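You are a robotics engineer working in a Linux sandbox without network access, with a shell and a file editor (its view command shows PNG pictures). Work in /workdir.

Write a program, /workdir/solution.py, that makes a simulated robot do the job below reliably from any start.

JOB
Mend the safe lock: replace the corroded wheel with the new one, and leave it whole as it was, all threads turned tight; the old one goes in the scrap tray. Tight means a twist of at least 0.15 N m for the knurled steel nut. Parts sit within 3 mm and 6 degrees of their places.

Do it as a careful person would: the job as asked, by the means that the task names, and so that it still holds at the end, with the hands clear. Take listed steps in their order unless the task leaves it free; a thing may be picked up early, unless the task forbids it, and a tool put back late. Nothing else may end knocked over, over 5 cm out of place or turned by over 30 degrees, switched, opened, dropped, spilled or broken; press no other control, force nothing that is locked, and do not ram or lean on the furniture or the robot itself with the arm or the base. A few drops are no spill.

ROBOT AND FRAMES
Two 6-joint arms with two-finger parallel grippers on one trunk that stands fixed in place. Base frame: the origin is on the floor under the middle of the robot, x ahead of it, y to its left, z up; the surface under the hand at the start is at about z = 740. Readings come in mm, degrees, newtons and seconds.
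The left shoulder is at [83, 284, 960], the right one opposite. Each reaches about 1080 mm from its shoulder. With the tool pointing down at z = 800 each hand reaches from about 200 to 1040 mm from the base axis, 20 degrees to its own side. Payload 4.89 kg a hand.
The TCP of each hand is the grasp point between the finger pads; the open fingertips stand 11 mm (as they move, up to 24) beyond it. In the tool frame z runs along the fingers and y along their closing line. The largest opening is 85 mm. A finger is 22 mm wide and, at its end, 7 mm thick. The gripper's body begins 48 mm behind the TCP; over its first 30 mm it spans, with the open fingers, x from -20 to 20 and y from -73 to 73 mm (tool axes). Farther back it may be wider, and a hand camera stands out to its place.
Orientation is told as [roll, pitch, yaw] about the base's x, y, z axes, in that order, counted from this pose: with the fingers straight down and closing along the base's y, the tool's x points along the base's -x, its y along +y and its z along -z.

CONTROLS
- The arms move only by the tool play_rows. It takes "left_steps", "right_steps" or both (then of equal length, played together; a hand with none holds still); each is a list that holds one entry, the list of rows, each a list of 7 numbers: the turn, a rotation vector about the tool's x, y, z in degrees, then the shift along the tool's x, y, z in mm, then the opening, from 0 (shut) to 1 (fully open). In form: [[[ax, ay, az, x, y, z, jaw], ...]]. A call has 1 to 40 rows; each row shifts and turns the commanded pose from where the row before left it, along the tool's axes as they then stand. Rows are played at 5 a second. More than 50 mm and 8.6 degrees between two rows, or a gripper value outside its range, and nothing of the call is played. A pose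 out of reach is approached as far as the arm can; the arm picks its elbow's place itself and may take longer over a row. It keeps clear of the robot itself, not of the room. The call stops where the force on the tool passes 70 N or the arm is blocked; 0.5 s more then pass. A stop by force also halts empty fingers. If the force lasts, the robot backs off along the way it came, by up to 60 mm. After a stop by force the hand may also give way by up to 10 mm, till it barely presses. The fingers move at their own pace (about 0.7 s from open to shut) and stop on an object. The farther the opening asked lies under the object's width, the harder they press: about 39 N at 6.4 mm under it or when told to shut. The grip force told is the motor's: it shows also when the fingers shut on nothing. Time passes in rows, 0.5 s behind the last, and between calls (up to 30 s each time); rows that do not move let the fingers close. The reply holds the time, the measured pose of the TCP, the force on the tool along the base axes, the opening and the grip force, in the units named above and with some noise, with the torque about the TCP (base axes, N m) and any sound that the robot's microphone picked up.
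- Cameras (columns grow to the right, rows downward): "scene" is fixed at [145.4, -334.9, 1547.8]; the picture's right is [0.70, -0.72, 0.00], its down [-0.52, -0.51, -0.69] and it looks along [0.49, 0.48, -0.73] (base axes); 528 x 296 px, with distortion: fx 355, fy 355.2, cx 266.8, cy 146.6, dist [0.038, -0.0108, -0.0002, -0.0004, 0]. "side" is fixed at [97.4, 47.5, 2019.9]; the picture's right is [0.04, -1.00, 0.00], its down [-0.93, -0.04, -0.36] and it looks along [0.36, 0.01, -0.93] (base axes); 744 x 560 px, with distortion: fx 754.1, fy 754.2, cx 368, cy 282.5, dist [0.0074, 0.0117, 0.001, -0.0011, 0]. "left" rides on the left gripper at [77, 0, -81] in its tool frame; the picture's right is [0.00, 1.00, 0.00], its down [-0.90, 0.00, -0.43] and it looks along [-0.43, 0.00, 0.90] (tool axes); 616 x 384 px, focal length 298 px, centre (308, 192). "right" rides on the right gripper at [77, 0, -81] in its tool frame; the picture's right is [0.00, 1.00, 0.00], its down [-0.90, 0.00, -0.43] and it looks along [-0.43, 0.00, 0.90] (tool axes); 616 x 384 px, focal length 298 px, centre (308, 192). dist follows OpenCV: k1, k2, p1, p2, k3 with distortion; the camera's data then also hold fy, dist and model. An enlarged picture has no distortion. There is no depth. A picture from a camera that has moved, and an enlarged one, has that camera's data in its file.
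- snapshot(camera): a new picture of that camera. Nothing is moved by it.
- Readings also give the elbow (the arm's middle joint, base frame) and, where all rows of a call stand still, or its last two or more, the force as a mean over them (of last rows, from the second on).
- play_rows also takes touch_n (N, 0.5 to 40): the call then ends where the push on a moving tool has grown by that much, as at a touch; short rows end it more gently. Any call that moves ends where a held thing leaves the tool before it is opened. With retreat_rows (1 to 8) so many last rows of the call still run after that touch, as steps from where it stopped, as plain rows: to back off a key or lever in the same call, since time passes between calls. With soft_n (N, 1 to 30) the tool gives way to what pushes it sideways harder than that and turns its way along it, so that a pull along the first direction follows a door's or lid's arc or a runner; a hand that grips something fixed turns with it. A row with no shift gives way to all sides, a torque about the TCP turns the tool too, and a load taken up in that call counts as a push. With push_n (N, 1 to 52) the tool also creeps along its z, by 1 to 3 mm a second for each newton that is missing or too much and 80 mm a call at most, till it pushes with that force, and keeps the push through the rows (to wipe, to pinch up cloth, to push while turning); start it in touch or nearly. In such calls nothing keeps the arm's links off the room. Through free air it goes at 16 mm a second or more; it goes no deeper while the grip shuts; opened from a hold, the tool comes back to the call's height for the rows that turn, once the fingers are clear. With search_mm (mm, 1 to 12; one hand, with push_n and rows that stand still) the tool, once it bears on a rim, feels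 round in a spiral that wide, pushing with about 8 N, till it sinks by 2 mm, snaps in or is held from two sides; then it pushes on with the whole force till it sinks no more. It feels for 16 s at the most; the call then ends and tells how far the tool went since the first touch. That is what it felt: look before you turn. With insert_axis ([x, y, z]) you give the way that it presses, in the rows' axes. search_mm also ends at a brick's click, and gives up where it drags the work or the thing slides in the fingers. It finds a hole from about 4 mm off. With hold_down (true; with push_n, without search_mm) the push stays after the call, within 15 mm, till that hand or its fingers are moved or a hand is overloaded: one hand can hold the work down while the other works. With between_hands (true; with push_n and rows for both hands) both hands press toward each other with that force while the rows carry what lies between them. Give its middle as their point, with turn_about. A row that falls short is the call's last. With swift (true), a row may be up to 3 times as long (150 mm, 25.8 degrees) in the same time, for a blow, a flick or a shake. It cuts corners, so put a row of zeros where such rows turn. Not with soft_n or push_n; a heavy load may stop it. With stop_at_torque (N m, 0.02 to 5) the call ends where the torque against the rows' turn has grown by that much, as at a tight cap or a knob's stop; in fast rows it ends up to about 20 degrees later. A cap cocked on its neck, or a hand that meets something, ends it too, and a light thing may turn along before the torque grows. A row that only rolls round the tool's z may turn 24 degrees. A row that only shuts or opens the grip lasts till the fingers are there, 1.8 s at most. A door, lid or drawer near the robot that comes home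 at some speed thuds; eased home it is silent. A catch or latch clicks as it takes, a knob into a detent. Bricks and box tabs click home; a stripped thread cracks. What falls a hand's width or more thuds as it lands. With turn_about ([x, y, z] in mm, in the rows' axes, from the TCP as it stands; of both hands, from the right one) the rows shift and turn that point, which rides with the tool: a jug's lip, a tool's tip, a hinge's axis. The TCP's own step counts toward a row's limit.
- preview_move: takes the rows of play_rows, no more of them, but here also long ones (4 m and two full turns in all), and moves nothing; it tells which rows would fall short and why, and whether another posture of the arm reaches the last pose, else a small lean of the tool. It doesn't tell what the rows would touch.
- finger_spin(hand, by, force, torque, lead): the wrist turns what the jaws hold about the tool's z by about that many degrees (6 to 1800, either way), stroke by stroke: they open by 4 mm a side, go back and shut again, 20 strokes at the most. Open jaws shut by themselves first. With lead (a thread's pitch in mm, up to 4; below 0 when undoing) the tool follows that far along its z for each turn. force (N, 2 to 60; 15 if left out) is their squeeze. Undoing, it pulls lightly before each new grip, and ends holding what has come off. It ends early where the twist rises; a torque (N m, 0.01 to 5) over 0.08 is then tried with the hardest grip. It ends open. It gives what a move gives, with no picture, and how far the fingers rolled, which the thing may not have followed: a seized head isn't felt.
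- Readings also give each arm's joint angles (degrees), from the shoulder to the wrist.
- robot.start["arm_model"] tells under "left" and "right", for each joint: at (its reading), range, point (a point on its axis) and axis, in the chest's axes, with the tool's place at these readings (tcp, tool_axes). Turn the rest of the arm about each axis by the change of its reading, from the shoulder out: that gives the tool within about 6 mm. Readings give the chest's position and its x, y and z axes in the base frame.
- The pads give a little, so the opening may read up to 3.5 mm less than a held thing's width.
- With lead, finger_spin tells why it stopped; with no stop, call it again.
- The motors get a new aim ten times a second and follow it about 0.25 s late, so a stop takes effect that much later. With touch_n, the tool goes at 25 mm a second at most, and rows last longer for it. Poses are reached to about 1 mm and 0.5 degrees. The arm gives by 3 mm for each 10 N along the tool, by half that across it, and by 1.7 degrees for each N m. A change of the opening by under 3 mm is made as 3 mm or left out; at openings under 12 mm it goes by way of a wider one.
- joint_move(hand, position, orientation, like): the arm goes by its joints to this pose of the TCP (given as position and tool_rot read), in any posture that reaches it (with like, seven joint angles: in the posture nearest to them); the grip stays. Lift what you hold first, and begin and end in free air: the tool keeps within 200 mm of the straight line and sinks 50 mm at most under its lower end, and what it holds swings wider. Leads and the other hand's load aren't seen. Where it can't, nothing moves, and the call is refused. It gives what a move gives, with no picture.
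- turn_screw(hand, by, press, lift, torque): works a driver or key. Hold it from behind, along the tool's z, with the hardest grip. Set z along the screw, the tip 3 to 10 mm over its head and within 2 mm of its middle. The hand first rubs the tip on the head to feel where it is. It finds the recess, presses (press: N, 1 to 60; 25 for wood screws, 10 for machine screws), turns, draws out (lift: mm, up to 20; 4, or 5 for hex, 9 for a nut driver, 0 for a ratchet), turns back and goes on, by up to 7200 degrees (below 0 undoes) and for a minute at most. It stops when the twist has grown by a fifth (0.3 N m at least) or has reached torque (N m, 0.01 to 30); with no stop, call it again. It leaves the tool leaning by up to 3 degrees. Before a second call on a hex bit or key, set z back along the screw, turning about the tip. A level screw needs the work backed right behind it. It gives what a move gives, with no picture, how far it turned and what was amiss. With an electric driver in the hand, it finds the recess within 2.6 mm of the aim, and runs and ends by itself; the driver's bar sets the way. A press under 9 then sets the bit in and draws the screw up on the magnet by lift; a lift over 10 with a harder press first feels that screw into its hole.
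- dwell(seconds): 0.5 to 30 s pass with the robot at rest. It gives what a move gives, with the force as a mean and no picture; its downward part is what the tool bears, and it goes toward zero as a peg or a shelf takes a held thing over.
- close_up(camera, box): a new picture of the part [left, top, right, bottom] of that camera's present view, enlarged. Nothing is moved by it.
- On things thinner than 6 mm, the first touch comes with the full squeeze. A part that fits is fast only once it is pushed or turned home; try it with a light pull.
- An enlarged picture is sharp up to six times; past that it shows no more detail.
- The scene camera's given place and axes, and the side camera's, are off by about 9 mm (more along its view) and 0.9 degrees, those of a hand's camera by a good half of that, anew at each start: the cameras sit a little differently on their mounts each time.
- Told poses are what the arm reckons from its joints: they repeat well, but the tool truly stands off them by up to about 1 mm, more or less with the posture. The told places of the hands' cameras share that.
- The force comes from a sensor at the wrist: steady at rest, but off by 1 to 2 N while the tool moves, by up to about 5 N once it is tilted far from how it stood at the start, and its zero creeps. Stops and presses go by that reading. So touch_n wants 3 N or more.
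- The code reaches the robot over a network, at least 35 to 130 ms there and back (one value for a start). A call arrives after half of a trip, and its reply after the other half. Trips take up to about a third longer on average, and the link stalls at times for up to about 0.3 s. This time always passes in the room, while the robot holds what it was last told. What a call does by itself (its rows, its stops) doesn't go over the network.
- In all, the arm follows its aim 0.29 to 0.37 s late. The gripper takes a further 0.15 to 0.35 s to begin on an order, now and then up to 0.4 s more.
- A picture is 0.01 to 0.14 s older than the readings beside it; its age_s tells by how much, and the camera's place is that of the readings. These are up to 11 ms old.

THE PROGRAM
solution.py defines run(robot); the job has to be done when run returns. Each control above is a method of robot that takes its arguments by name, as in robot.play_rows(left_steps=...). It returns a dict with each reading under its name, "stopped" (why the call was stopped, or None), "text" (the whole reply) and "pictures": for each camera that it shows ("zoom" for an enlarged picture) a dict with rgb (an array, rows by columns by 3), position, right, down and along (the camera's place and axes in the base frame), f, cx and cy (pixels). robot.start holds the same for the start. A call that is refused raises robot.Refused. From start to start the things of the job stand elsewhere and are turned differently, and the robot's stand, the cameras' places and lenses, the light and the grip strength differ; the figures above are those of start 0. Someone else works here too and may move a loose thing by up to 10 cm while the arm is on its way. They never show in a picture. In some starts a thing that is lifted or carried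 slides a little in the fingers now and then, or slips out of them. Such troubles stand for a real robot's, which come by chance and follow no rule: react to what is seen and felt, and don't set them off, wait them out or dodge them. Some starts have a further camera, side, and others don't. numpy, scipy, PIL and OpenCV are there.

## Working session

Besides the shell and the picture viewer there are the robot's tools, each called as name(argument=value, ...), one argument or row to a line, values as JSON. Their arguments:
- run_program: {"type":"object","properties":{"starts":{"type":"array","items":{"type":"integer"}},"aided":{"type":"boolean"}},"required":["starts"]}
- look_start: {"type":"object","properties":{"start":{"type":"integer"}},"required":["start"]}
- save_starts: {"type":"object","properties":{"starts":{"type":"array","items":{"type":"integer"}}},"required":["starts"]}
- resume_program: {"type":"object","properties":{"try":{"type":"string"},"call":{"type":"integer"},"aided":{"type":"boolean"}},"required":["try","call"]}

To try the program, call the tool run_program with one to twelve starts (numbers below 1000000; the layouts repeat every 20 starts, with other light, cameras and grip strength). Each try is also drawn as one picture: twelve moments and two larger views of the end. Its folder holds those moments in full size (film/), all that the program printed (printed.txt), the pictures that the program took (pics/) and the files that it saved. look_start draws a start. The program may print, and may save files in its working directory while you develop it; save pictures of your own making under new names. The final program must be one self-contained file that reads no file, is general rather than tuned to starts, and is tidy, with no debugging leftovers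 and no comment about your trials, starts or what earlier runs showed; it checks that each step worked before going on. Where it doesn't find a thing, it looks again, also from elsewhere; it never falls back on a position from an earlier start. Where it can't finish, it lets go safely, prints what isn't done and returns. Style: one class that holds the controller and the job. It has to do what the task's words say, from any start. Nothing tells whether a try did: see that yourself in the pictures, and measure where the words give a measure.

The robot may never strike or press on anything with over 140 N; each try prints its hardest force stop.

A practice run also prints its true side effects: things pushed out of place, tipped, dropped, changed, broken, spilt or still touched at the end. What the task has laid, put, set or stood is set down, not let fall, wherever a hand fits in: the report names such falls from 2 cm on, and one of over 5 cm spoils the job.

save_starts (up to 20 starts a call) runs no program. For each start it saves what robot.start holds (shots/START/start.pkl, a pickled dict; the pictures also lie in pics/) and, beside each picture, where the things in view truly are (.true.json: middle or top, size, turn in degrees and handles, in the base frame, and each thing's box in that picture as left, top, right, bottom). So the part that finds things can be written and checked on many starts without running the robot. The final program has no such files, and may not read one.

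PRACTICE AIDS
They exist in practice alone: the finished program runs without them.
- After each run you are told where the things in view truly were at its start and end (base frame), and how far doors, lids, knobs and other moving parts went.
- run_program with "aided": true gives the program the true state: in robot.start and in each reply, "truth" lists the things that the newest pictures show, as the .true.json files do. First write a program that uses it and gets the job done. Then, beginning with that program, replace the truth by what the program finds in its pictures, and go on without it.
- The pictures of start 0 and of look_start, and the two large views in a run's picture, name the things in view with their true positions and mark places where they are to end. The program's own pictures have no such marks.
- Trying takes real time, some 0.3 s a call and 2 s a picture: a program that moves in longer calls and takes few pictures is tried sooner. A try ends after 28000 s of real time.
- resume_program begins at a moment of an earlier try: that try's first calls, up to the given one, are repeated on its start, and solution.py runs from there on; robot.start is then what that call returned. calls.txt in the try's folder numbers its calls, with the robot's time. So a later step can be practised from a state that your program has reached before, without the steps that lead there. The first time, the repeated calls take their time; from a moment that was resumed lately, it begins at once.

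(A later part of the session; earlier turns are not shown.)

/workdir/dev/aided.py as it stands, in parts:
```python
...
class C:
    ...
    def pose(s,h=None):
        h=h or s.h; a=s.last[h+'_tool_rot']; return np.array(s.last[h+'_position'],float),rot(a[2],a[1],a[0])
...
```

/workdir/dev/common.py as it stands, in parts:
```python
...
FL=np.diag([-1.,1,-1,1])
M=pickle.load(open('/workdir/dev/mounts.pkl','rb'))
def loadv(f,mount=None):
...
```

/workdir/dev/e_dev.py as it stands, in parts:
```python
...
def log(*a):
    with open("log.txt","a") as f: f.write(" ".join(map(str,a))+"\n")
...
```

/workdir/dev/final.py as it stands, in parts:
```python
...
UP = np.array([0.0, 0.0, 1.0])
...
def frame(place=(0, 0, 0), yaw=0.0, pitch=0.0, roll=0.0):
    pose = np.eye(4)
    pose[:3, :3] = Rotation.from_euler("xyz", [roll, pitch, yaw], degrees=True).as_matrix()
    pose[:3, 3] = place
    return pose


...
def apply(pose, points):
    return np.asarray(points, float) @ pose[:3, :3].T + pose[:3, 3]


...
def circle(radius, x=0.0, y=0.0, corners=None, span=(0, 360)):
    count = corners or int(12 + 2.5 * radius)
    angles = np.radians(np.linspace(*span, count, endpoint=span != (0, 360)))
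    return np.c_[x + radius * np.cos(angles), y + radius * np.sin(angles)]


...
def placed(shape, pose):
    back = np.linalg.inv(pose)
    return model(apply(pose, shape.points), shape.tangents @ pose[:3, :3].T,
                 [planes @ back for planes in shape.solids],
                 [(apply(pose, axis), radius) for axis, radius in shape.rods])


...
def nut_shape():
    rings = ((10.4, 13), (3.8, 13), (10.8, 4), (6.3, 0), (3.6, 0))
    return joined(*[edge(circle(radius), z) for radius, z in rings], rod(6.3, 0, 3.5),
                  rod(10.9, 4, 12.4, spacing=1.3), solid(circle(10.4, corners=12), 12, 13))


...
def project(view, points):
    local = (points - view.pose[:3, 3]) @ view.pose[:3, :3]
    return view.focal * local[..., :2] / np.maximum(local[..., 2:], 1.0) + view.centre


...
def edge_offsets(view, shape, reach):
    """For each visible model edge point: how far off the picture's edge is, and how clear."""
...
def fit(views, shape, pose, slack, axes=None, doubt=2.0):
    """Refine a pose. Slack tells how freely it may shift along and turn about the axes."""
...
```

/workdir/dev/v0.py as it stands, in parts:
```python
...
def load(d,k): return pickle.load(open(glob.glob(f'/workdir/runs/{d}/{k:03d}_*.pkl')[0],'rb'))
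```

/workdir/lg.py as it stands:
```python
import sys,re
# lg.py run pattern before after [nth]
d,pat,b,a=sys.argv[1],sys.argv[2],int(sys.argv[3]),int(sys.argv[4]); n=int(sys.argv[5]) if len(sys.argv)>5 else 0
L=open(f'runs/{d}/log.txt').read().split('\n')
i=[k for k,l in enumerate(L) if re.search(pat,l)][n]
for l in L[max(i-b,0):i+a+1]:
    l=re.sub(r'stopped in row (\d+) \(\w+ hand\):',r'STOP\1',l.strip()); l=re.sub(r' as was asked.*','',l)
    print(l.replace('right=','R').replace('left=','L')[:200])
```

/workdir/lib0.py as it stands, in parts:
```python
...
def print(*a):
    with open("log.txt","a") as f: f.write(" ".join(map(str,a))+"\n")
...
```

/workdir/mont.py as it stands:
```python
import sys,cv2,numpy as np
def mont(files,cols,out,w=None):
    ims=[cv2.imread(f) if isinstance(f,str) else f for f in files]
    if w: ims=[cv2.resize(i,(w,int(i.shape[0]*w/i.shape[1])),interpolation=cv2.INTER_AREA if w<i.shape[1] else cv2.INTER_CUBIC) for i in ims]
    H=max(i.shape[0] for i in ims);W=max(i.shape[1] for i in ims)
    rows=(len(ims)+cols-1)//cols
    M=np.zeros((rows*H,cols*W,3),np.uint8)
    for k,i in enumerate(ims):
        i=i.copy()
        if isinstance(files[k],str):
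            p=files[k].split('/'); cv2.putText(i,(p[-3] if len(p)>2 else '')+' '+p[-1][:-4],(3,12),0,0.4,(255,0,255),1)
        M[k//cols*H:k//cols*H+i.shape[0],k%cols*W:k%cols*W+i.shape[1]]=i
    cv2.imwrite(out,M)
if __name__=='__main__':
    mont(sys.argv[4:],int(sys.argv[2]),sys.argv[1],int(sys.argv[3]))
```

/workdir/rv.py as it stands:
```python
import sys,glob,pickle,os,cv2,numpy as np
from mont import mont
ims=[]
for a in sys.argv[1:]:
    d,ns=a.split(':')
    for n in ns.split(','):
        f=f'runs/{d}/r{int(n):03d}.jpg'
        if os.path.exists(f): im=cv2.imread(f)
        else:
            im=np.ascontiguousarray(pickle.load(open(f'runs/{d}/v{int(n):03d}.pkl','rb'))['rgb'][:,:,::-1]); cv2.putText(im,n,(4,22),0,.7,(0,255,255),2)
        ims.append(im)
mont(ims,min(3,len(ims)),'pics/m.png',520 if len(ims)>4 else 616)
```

```bash
cd /workdir && cat > st.py <<'EOF'
import sys,re,glob,numpy as np,collections
F=collections.defaultdict(list); S=collections.defaultdict(list)
for d in sorted(glob.glob(f'runs/{sys.argv[1]}*/log.txt')):
    L=open(d).read().split('\n'); cur=None
    for l in L:
        m=re.match(r' *FEED (\D+) ',l)
        if m: cur=[d.split('start')[1].split('/')[0]+':']; F[m.group(1)].append(cur); continue
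        if cur is not None:
            if 'search_mm' in l: cur.append('S')
            elif 'push_n=7' in l: cur.append('P')
            elif 'touch_n=5' in l: cur.append('t')
            elif re.match(r' *[A-Z_]{4,}',l): cur=None
        m=re.match(r' *rec #\d+ (\D+) (\d\.\d\d) .* n=(\d+)',l)
        if m and int(m.group(3))<12: S[m.group(1),int(m.group(3))].append(float(m.group(2)))
for k,v in F.items(): print(k,' '.join(''.join(c) for c in v))
for k,v in sorted(S.items()): print(k,len(v),np.sort(v)[:6],np.median(v))
EOF
python st.py 011; python lg.py 011_start0 "SETBACK" 14 3
```

```text
new wheel 0:t 1:t 2:t 3:t 4:tP 8:t
drive cam 0:t 1:t 2:t 3:t 4:t 8:t
drop arm 0:t 1:t 2:t 3:t 4:t 8:t
cover 0:tPS 1:t 2:t 3:t 4:t 8:t
nut 0:t 0:t 0:t 0:t 1:t 1:t 1:t 1:t 2: 2:t 2:t 2:t 2:t 2:t 2:t 3:t 3:t 3:t 3:t 3:t 3:t 3:t 3:t 3:t 3:t 3:t 4:t 4:t 4:t 4:t 8:tPS 8:t 8:t
('corroded wheel', 9) 9 [0.77 0.78 0.81 0.81 0.83 0.83] 0.83
('corroded wheel', 10) 9 [0.73 0.75 0.76 0.76 0.76 0.77] 0.76
('cover', 9) 13 [0.12 0.66 0.73 0.77 0.79 0.79] 0.8
('cover', 10) 18 [0.71 0.72 0.72 0.72 0.74 0.74] 0.755
('drive cam', 9) 13 [0.78 0.79 0.79 0.81 0.81 0.81] 0.82
('drive cam', 10) 18 [0.7  0.71 0.73 0.75 0.77 0.77] 0.79
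('drop arm', 9) 12 [0.8  0.82 0.84 0.84 0.84 0.85] 0.855
('drop arm', 10) 18 [0.72 0.73 0.73 0.73 0.74 0.74] 0.755
('lock', 1) 198 [0.27 0.28 0.28 0.29 0.29 0.29] 0.65
('lock', 9) 60 [0.57 0.6  0.6  0.61 0.61 0.61] 0.66
('new wheel', 9) 12 [0.78 0.79 0.8  0.81 0.81 0.81] 0.815
('new wheel', 10) 12 [0.72 0.74 0.74 0.75 0.76 0.77] 0.77
('nut', 9) 74 [0.22 0.64 0.65 0.66 0.66 0.66] 0.71
('nut', 10) 77 [0.76 0.76 0.77 0.77 0.77 0.78] 0.82
('scrap tray', 1) 24 [0.48 0.49 0.5  0.51 0.61 0.62] 0.66
PICK_UPRIGHT corroded wheel [546.0 -200.9 2.7|r0.0 p0.0 y0.0]
PICK corroded wheel
APPROACH corroded wheel
c199 L13 t409 [635.6 33.5 87.7|r0.1 p0.0 y-0.1] F 0.2 -0.7 -0.1 Tz 0.01 w 35.3 0.1
rec #34 lock 0.65 [635.3 19.7 -0.7|r0.1 p-0.1 y-0.1] n=1 0.2s
c201 L1 t410 [634.9 33.0 77.4|r0.1 p0.0 y-0.1] F 0.6 0.3 0.2 Tz 0.0 w 35.3 0.1
c202 L7 touch_n=4 t412 [635.1 32.8 60.3|r0.1 p0.0 y-0.1] F 0.6 -0.3 0.6 Tz 0.0 w 35.3 0.0
approach -> 26
c203 L1 t414 [635.1 33.0 60.3|r0.2 p0.0 y0.0] F 0.7 0.4 0.6 Tz 0.01 w 25.9 38.9
c204 L8 touch_n=9 t416 [635.0 33.4 88.3|r0.1 p0.0 y-0.1] F 0.5 -0.4 -0.7 Tz -0.02 w 25.9 38.9
rec #35 corroded wheel 0.77 [635.6 33.3 59.4|r-0.1 p-0.9 y-0.3] n=10 0.1s
held [0.6 -0.1 -28.9|r-0.2 p-0.9 y-0.2]
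c206 L14 t420 [545.8 -200.8 76.7|r-0.2 p0.9 y-0.0] F 0.8 0.0 -1.0 Tz 0.02 w 25.9 38.8
rec #36 scrap tray 0.50 [546.4 -200.9 -0.9|r-0.9 p1.8 y-65.0] n=1 0.1s
!!! SETBACK scrap the scrap tray is no longer where it was
RECOVER
c208 L6 touch_n=9 t422 [546.2 -200.9 86.9|r-0.2 p0.8 y0.0] F 0.9 -0.4 -0.8 Tz -0.01 w 25.9 39.0
SET_ASIDE corroded wheel
```

```bash
cd /workdir && grep -E "rec #[0-9]+ (lock|cover|nut|scrap tray) 0\.([0-4].|5[0-4]) .* n=(1|9|10) " runs/011_*/log.txt | sed 's/runs.011_//; s/.log.txt: *//' | cut -c1-90; python lg.py 011_start0 "FEED cover" 0 12;  python rv.py 011_start0:36,33
```

```text
start0rec #26 lock 0.27 [635.6 20.0 -0.7|r-0.1 p0.1 y180.0] n=1 0.3s
start0rec #36 scrap tray 0.50 [546.4 -200.9 -0.9|r-0.9 p1.8 y-65.0] n=1 0.1s
start0rec #41 scrap tray 0.49 [545.9 -201.1 -0.6|r-0.7 p1.8 y-65.0] n=1 0.0s
start0rec #46 scrap tray 0.48 [545.4 -201.3 -0.5|r-0.4 p1.9 y-64.7] n=1 0.0s
start0rec #51 scrap tray 0.51 [545.9 -201.0 -0.4|r-0.1 p1.7 y-64.5] n=1 0.1s
start1rec #40 lock 0.28 [734.8 -80.4 -0.8|r0.0 p0.2 y-179.6] n=1 0.3s
start1rec #79 lock 0.52 [735.2 -80.8 0.5|r0.2 p-0.2 y0.3] n=1 0.1s
start1rec #95 lock 0.54 [731.4 -81.5 0.4|r0.1 p-0.0 y2.4] n=1 0.1s
start1rec #100 lock 0.53 [729.7 -82.0 0.4|r0.1 p0.0 y3.2] n=1 0.2s
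start2rec #39 lock 0.28 [685.7 70.3 -0.5|r-0.3 p-0.1 y-179.8] n=1 0.3s
start2rec #79 nut 0.22 [638.4 60.9 88.2|r0.2 p-1.9 y69.2] n=9 0.1s
start2rec #86 lock 0.54 [686.1 70.0 0.1|r0.0 p-0.1 y0.0] n=1 0.1s
start2rec #105 lock 0.52 [685.9 68.7 -0.5|r0.0 p-0.1 y-0.9] n=1 0.2s
start2rec #112 lock 0.53 [684.9 68.1 -0.4|r0.0 p-0.1 y-1.2] n=1 0.2s
start2rec #119 lock 0.53 [683.4 67.4 -0.3|r0.0 p-0.2 y-1.9] n=1 0.2s
start3rec #65 lock 0.29 [734.7 -30.0 -0.4|r0.1 p0.0 y-179.9] n=1 0.3s
start3rec #97 cover 0.12 [548.4 -131.8 0.0|r0.7 p2.9 y1.6] n=9 0.3s
start4rec #65 lock 0.29 [634.7 19.4 -0.7|r-0.2 p-0.2 y-179.9] n=1 0.3s
start4rec #111 lock 0.54 [635.0 19.1 0.0|r-0.1 p-0.0 y0.4] n=1 0.1s
start4rec #124 lock 0.53 [633.2 18.6 -0.8|r-0.2 p0.4 y-0.1] n=1 0.2s
start8rec #66 lock 0.29 [734.2 -29.5 -0.1|r-0.0 p0.1 y-179.8] n=1 0.3s
FEED cover 1.8
c343 L13 t656 [635.5 19.4 155.8|r0.3 p-0.2 y-0.3] F 0.8 -0.2 -2.0 Tz 0.01 w 24.1 38.5
rec #74 lock 0.64 [635.6 19.7 -0.6|r0.2 p-0.1 y-0.1] n=1 0.3s
rec #75 cover 0.76 [635.5 19.6 79.7|r0.3 p-0.2 y-0.0] n=10 0.1s
held [-0.2 -0.2 -76.1|r-0.0 p0.0 y0.3]
c346 L1 t658 [635.4 19.4 149.3|r0.3 p-0.2 y-0.3] F 0.7 -0.1 -1.8 Tz 0.03 w 24.1 39.0
c347 L22 touch_n=5 t662 [636.4 19.4 99.7|r0.3 p-0.2 y-0.3] F 0.8 0.1 -1.6 Tz 0.02 w 24.1 39.1 STOP19 TOUCH
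c348 L8 push_n=7 t665 [636.4 19.3 99.7|r0.3 p-0.2 y-0.4] F -0.6 0.3 4.4 Tz 0.01 w 24.1 39.2
c349 L8 push_n=7 search_mm=2 t668 [635.1 19.5 88.7|r-0.1 p-0.4 y0.2] F 0.8 -0.1 -1.7 Tz 0.02 w 24.1 38.9 STOP8 it sank and bears again, or is held from two
c350 L1 t669 [635.2 19.5 88.8|r-0.1 p-0.4 y0.2] F 1.0 -0.4 0.4 Tz 0.02 w 32.0 0.1
c351 L4 t671 [635.3 19.2 113.6|r-0.1 p-0.4 y0.2] F 1.1 -0.3 -0.5 Tz 0.0 w 32.0 0.1
SITS_RIGHT cover
LOCATE lock
```

View /workdir/pics/m.png

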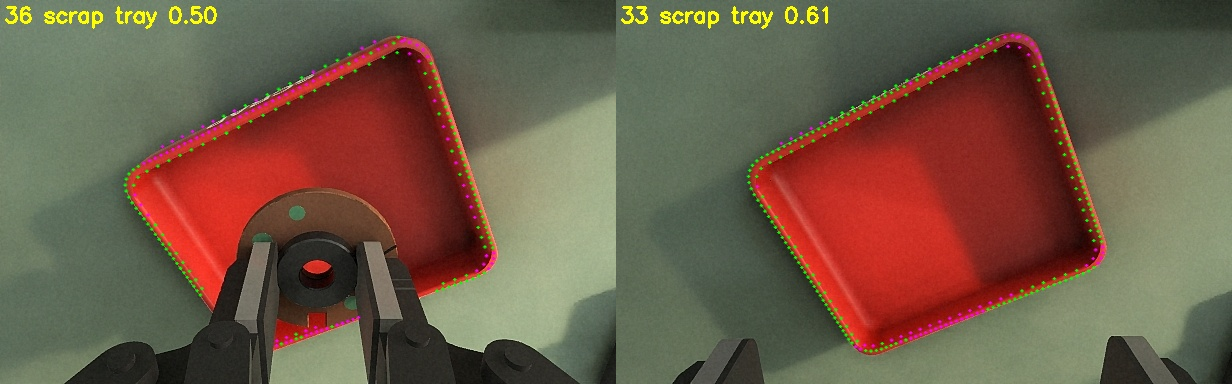

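```bash
cd /workdir && python lg.py 011_start2 "SETBACK" 8 32 0; echo ......;  python lg.py 011_start2 "slipped" 8 18 1; echo .....; python lg.py 011_start3 "rec #97" 2 22
```

```text
c303 L1 t550 [574.5 -1.6 27.1|r1.3 p-0.2 y-0.1] F -0.2 0.4 -0.2 Tz -0.01 w 21.6 28.0
c304 L3 touch_n=9 t552 [574.6 -1.7 39.1|r1.3 p-0.2 y-0.1] F 0.3 0.1 -0.9 Tz -0.01 w 21.6 27.6
rec #77 nut 0.77 [575.4 -0.9 11.3|r1.1 p-1.1 y-0.5] n=10 0.1s
held [0.7 0.2 -27.8|r-0.2 p-0.9 y0.0]
START_THREAD nut
FEED nut 7.7 144.9
c306 L24 t555 [633.1 46.9 112.2|r0.8 p0.4 y61.2] F 0.2 0.4 -0.2 Tz -0.02 w 0.0 20.1 STOP12 the held thing left the tool; the commanded
c307 L1 t556 [633.2 46.9 112.1|r0.8 p0.3 y61.2] F 0.2 0.2 -0.5 Tz -0.03 w 34.0 0.0
!!! SETBACK feed the nut slipped out of the fingers
RECOVER
c308 L1 t557 [633.2 46.9 112.2|r0.8 p0.3 y61.2] F 0.1 0.2 -0.3 Tz -0.03 w 39.9 0.1
c309 L3 t559 [633.2 46.7 132.8|r0.8 p0.3 y61.2] F 0.2 0.4 -0.5 Tz -0.01 w 39.9 0.0
LOCATE lock
c310 L12 t563 [694.3 70.2 143.6|r0.1 p0.2 y0.1] F -0.5 0.4 -0.3 Tz -0.03 w 85.3 0.1
rec #78 lock 0.70 [685.7 70.2 0.2|r0.2 p0.2 y0.2] n=1 0.1s
PUT_IN nut
PICK_UPRIGHT nut [712.8 112.1 62.2|r0.2 p0.2 y0.2]
PICK nut
APPROACH nut
c312 L12 t567 [633.3 47.2 138.9|r0.5 p-0.4 y61.1] F 0.5 0.7 -0.2 Tz -0.02 w 31.5 0.1
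rec #79 nut 0.22 [638.4 60.9 88.2|r0.2 p-1.9 y69.2] n=9 0.1s
SEARCH nut [632.8  47.7  84.4]
c314 L14 t572 [595.6 48.4 302.4|r-0.3 p10.0 y0.1] F 0.5 0.1 -0.3 Tz -0.01 w 84.8 0.1
rec #81 nut 0.67 [615.8 39.8 3.2|r5.3 p-8.9 y-0.7] n=152 0.4s
c317 L16 t576 [614.5 5.8 309.9|r0.1 p5.0 y90.1] F -0.2 1.1 -0.4 Tz -0.04 w 84.8 0.1
c319 L14 t581 [607.8 32.4 52.9|r0.2 p-12.4 y40.9] F 0.2 0.3 -0.1 Tz 0.01 w 31.3 0.0
rec #83 nut 0.68 [615.0 39.0 -0.2|r0.2 p-2.9 y69.2] n=9 0.1s
c321 L11 t584 [614.6 36.4 54.0|r2.6 p-1.6 y16.3] F -0.1 0.7 -0.1 Tz 0.0 w 31.3 0.0
rec #84 nut 0.78 [613.7 38.0 1.6|r0.9 p-0.0 y69.3] n=9 0.1s
c323 L1 t585 [614.6 37.7 45.3|r0.5 p0.4 y16.3] F 0.3 0.4 -0.3 Tz -0.01 w 31.3 0.1
c324 L7 touch_n=4 t587 [614.7 37.7 27.9|r0.5 p0.4 y16.3] F -0.3 0.2 0.1 Tz -0.03 w 31.3 0.1
approach -> 22
c325 L1 t589 [614.8 37.8 27.9|r0.3 p0.9 y16.3] F -0.3 0.2 0.1 Tz -0.01 w 21.6 28.1
c326 L3 touch_n=9 t590 [614.5 37.9 40.1|r0.3 p0.9 y16.3] F -0.2 0.4 -0.8 Tz -0.04 w 21.6 28.5
rec #85 nut 0.77 [615.2 38.1 11.6|r-0.4 p-1.0 y60.8] n=10 0.1s
held [1.2 -0.1 -28.5|r-1.2 p-1.4 y45.0]
START_THREAD nut
FEED nut 7.7 144.9
c328 L22 t595 [712.7 111.9 108.8|r-0.1 p1.6 y144.5] F -0.2 -0.1 -0.3 Tz -0.01 w 21.2 28.0
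rec #86 lock 0.54 [686.1 70.0 0.1|r0.0 p-0.1 y0.0] n=1 0.1s
rec #87 nut 0.89 [712.8 111.9 76.9|r-0.0 p-0.1 y-170.5] n=10 0.1s
......
c547 L1 t1155 [712.2 111.7 95.3|r0.2 p0.6 y-178.1] F -0.3 2.8 -0.6 Tz -0.03 w 21.2 28.2
c548 L15 t1159 [712.8 111.7 96.8|r-0.4 p0.8 y147.8] F 1.8 2.3 -0.5 Tz -0.07 w 21.6 28.0
IS_FAST
c549 L2 t1160 [712.7 111.6 97.0|r-0.6 p0.8 y148.0] F 2.5 1.2 -1.5 Tz 0.04 w 21.6 27.8
c550 L2 t1162 [711.5 110.9 99.6|r-0.3 p0.6 y147.8] F 0.1 0.5 0.4 Tz -0.03 w 0.0 22.7 STOP2 the held thing left the tool; the commanded p
is_fast -> False
c551 L4 touch_n=9 t1163 [711.5 110.8 112.3|r-0.3 p0.7 y147.7] F -0.1 0.1 -0.9 Tz -0.04 w 0.0 22.3
c552 L1 t1165 [711.5 110.8 112.4|r-0.3 p0.7 y147.7] F -0.1 0.2 -1.1 Tz -0.03 w 34.0 0.0
!!! SETBACK pick the nut slipped out of the fingers
RECOVER
c553 L1 t1166 [711.5 110.8 112.4|r-0.3 p0.7 y147.7] F 0.1 0.1 -0.9 Tz -0.03 w 39.9 0.1
c554 L3 t1167 [711.4 110.8 132.7|r-0.3 p0.7 y147.7] F -0.4 0.4 -0.7 Tz -0.03 w 39.9 0.0
LOCATE lock
c555 L23 t1174 [694.1 70.2 144.2|r-0.2 p0.0 y0.0] F -0.2 0.7 -0.7 Tz 0.0 w 85.3 0.2
rec #95 lock 0.64 [685.3 70.0 0.3|r0.2 p0.1 y-0.5] n=1 0.1s
PUT_IN nut
PICK_UPRIGHT nut [712.7 111.6 62.4|r0.2 p0.1 y-0.5]
PICK nut
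APPROACH nut
c557 L23 t1180 [710.9 110.8 140.8|r-0.5 p0.7 y147.8] F -0.7 0.2 -0.7 Tz -0.04 w 31.5 0.1
rec #96 nut 0.72 [716.5 109.0 68.4|r2.9 p3.6 y155.8] n=9 0.1s
c559 L5 t1182 [714.4 112.9 122.8|r2.4 p4.0 y147.9] F -0.2 0.1 -0.5 Tz -0.03 w 31.5 0.0
rec #97 nut 0.79 [714.3 111.3 63.8|r-0.7 p0.7 y155.8] n=9 0.1s
c561 L1 t1183 [713.4 110.7 106.9|r-0.9 p0.5 y147.8] F -0.3 0.1 -0.2 Tz -0.02 w 31.5 0.0
c562 L7 touch_n=4 t1185 [714.0 110.6 90.5|r-0.9 p0.5 y147.8] F -0.4 0.3 -0.3 Tz -0.01 w 31.5 0.1
approach -> 22
UNSCREW nut 1.4
.....
APPROACH cover
c312 R11 t549 [564.1 -138.4 104.5|r0.7 p0.3 y0.4] F 0.2 0.5 0.3 Tz 0.0 w 32.8 0.0
rec #97 cover 0.12 [548.4 -131.8 0.0|r0.7 p2.9 y1.6] n=9 0.3s
SEARCH cover [ 564.2 -136.9    0.8]
c314 R10 t552 [527.7 -136.8 302.7|r0.2 p9.8 y0.3] F 0.4 0.2 -0.6 Tz -0.02 w 85.3 0.0
rec #99 cover 0.84 [532.7 -68.3 52.1|r-178.4 p-0.6 y-0.4] n=528 1.3s
c317 R16 t559 [533.5 -35.9 320.9|r0.0 p4.9 y-90.2] F 0.2 -0.3 0.1 Tz -0.02 w 85.3 0.1
c319 R16 t563 [528.8 -136.9 302.7|r0.0 p10.0 y0.0] F 0.6 1.0 0.1 Tz 0.03 w 85.3 0.1
rec #101 cover 0.60 [528.5 -84.5 63.0|r-179.9 p4.4 y179.5] n=528 1.2s
c321 R16 t568 [532.2 -52.6 332.1|r-0.1 p4.9 y-89.9] F -0.1 0.1 -0.2 Tz 0.0 w 85.3 0.1
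c323 R16 t572 [528.4 -136.6 302.9|r0.0 p10.0 y0.0] F 0.5 0.8 0.0 Tz 0.02 w 85.3 0.1
rec #103 cover 0.71 [529.2 -69.3 60.9|r177.1 p-4.1 y-1.0] n=528 1.2s
c325 R16 t578 [531.8 -38.8 329.9|r-0.1 p4.9 y-89.9] F -0.1 0.1 0.0 Tz -0.02 w 85.3 0.0
c327 R16 t582 [528.2 -136.2 303.2|r0.0 p10.0 y-0.1] F 0.7 0.8 0.0 Tz 0.02 w 85.3 0.0
rec #105 cover 0.84 [532.9 -68.8 52.1|r178.5 p0.5 y179.6] n=528 1.3s
c329 R16 t587 [533.5 -37.0 321.2|r0.2 p5.2 y-90.1] F -0.2 0.1 -0.1 Tz -0.01 w 85.3 0.2
c331 R16 t591 [528.6 -135.7 303.0|r0.0 p10.3 y0.1] F 0.3 0.7 0.3 Tz 0.01 w 85.3 0.0
rec #107 cover 0.83 [532.8 -68.7 52.2|r178.6 p0.4 y179.7] n=528 1.2s
c333 R16 t596 [533.9 -36.0 321.4|r0.1 p5.0 y-89.9] F 0.2 -0.4 0.4 Tz -0.01 w 85.3 0.1
c335 R16 t600 [528.5 -136.3 303.4|r0.2 p10.0 y-0.1] F 0.4 0.5 0.1 Tz 0.01 w 85.3 0.1
rec #109 cover 0.45 [666.9 -187.3 80.7|r179.4 p-3.9 y-19.9] n=528 1.3s
rec #110 cover 0.48 [672.7 -189.5 78.8|r-178.6 p5.0 y-18.4] n=528 1.3s
rec #111 cover 0.79 [533.2 -67.3 0.6|r-0.2 p-0.1 y-0.7] n=528 1.3s
c339 R16 t609 [534.1 -35.4 333.2|r0.2 p5.0 y-90.1] F 0.0 0.2 0.1 Tz -0.02 w 85.3 0.0
c341 R16 t613 [533.3 -67.4 105.2|r-0.1 p0.3 y-0.6] F 0.3 0.6 0.8 Tz 0.0 w 33.2 0.1
```

```bash
cd /workdir && cat dev/common.py && cat > dev/t8.py <<'EOF'
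import sys,re,glob,pickle; sys.path.insert(0,'/workdir/dev'); sys.path.insert(0,'/workdir')
from final import *
from mont import mont
def lv(d,n):
    v=SimpleNamespace(**pickle.load(open(f'{d}/v{n:03d}.pkl','rb'))); v.rgb=v.rgb.astype(np.float32); v.slopes={}; return v
def recs(pat,name,n=None):
    for f in sorted(glob.glob(f'/workdir/runs/{pat}*/log.txt')):
        for l in open(f):
            m=re.match(r' *rec #(\d+) (\D+) (\d\.\d\d) \[(\S+) (\S+) (\S+)\|r(\S+) p(\S+) y(\S+)\] n=(\d+)',l)
            if m and m.group(2)==name and (n is None or int(m.group(10))==n):
                x,y,z,r,p,yw=map(float,m.groups()[3:9]); yield f[:-8],int(m.group(1)),float(m.group(3)),frame([x,y,z],yw,p,r)
if __name__=='__main__':
    ims=[]; sh=nut_shape(); seen=set()
    for d,n,s,P in recs('011','nut',9):
        z0=0 if P[2,3]<20 else 62
        if s<.6 or (d,z0) in seen: continue
        seen.add((d,z0))
        v=lv(d,n); eye=v.pose[:3,3]; c=apply(P,[0,0,10]); c=eye+(c-eye)*(eye[2]-z0-10)/(eye[2]-c[2])
        Q=fit([v],sh,frame(c-10*UP),(3,3,.01,.01,.01,.01))
        px=project(v,c); k=3; M=np.array([[k,0,210-k*px[0]],[0,k,210-k*px[1]]])
        im=cv2.warpAffine(v.rgb[:,:,::-1].astype(np.uint8),M,(420,420),flags=cv2.INTER_CUBIC) if 0 else None
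        k=1.6; M=np.array([[k,0,200-k*px[0]],[0,k,200-k*px[1]]]); im=cv2.warpAffine(v.rgb[:,:,::-1].astype(np.uint8),M,(400,400),flags=cv2.INTER_CUBIC)
        p,a,o,cl=edge_offsets(v,placed(sh,Q),.35)
        for q in project(v,p)[::2]: q=M@[*q,1]; cv2.circle(im,(int(q[0]*16),int(q[1]*16)),16,(255,0,255),-1,cv2.LINE_AA,4)
        ims.append(im)
        loc=apply(np.linalg.inv(Q),p); r=np.round(np.hypot(loc[:,0],loc[:,1])*2)/2; out=np.sign((a[:,:2]*loc[:,:2]).sum(1))
        key=[(rr,round(z) if z in (0,4,13) or abs(z-round(z))<1e-2 else -1) for rr,z in zip(r,loc[:,2])]
        print(d[-6:],n,z0,'z err %.1f'%(P[2,3]-z0),' '.join('%s:%.2f(%.1f)'%('r%.1fz%d'%kk,np.average((o*out)[[x==kk for x in key]],weights=cl[[x==kk for x in key]]+1e-6),cl[[x==kk for x in key]].mean()) for kk in sorted(set(key))))
    mont(ims[:12],4,'/workdir/pics/m.png',400)
EOF
python dev/t8.py
```

```text
import pickle,glob,sys,time,os
sys.path.append('/workdir')
from mont import mont
np.set_printoptions(precision=2,suppress=True,linewidth=150)
FL=np.diag([-1.,1,-1,1])
M=pickle.load(open('/workdir/dev/mounts.pkl','rb'))
def loadv(f,mount=None):
    s=pickle.load(open(f,'rb')); T=np.eye(4); T[:3,:3]=s['R']; T[:3,3]=s['p']; T=raised(T@FL,-740)
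    if mount is None: mount=M[os.path.dirname(f),s['hand']]
    pic=s['pic']
    v=make_view(pic,mount,740,placed(gripper_shape(s['w']),T).solids); v.tool=T; v.truth=s['truth']; v.hand=s['hand']; v.file=f
    return v
def views(tags):
    for d in sorted(glob.glob('/workdir/runs/007*')):
        for t in tags:
            for f in sorted(glob.glob(d+f'/*{t}.pkl')): yield loadv(f)
def tpose(v,name,near=None):
    c=[t for t in v.truth if t['name']==name]
    if near is not None: c.sort(key=lambda t:np.linalg.norm(np.array(t['centre'])-[0,0,740]-near))
    t=c[0]; P=frame([*t['centre'][:2],t['foot_top_z'][0]-740],t['yaw']+90)
    return P@frame([.5,-13.4,0]) if 'arm' in name else P@frame(yaw=90) if 'tray' in name else P
def draw(v,shape,pose,text='',k=1):
    im=cv2.resize(v.rgb[:,:,::-1].astype(np.uint8),None,fx=k,fy=k,interpolation=cv2.INTER_CUBIC)
    p,a,o,c=edge_offsets(v,placed(shape,pose),.35)
    for q,w in zip((project(v,p)+.5)*k-.5,c): cv2.circle(im,(int(q[0]*16),int(q[1]*16)),18,(0,255,0) if w>.4 else (255,0,255),-1,cv2.LINE_AA,4)
    cv2.putText(im,text,(4,16),0,.5,(255,255,255),1); return im
start0 78 0 z err 2.9 r4.0z13:-0.01(0.8) r10.5z13:0.10(0.8) r11.0z-1:0.10(0.5) r11.0z4:0.09(0.5)
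start0 83 62 z err 2.6 r4.0z13:-0.03(0.8) r10.5z13:0.15(0.7) r11.0z-1:0.04(0.5) r11.0z4:0.04(0.7)
start1 77 0 z err 1.6 r4.0z13:-0.00(0.8) r10.5z13:0.08(0.8) r11.0z-1:0.06(0.5) r11.0z4:0.09(0.6)
start1 82 62 z err 4.6 r4.0z13:-0.03(0.7) r10.5z13:0.19(0.6) r11.0z-1:0.14(0.6) r11.0z4:0.10(0.6)
start2 76 0 z err 0.6 r4.0z13:0.01(0.8) r10.5z13:0.05(0.8) r11.0z-1:0.11(0.5) r11.0z4:0.07(0.6)
start2 89 62 z err 2.0 r4.0z13:-0.00(0.8) r10.5z13:0.15(0.7) r11.0z-1:0.07(0.5) r11.0z4:0.07(0.6)
start3 119 0 z err 1.3 r4.0z13:-0.00(0.8) r10.5z13:0.09(0.8) r11.0z-1:0.12(0.5) r11.0z4:0.07(0.7)
start3 124 62 z err 2.5 r4.0z13:0.01(0.8) r10.5z13:0.16(0.7) r11.0z-1:0.04(0.5) r11.0z4:0.06(0.7)
start4 102 0 z err 0.8 r4.0z13:0.00(0.8) r10.5z13:0.04(0.8) r11.0z-1:0.15(0.5) r11.0z4:0.08(0.7)
start4 107 62 z err 1.6 r4.0z13:0.01(0.8) r10.5z13:0.11(0.8) r11.0z-1:0.08(0.5) r11.0z4:0.06(0.6)
start8 103 0 z err 1.5 r4.0z13:-0.00(0.8) r10.5z13:0.13(0.7) r11.0z-1:0.11(0.5) r11.0z4:0.10(0.5)
start8 108 62 z err 2.9 r4.0z13:-0.03(0.8) r10.5z13:0.17(0.7) r11.0z-1:0.00(0.5) r11.0z4:0.06(0.6)
```

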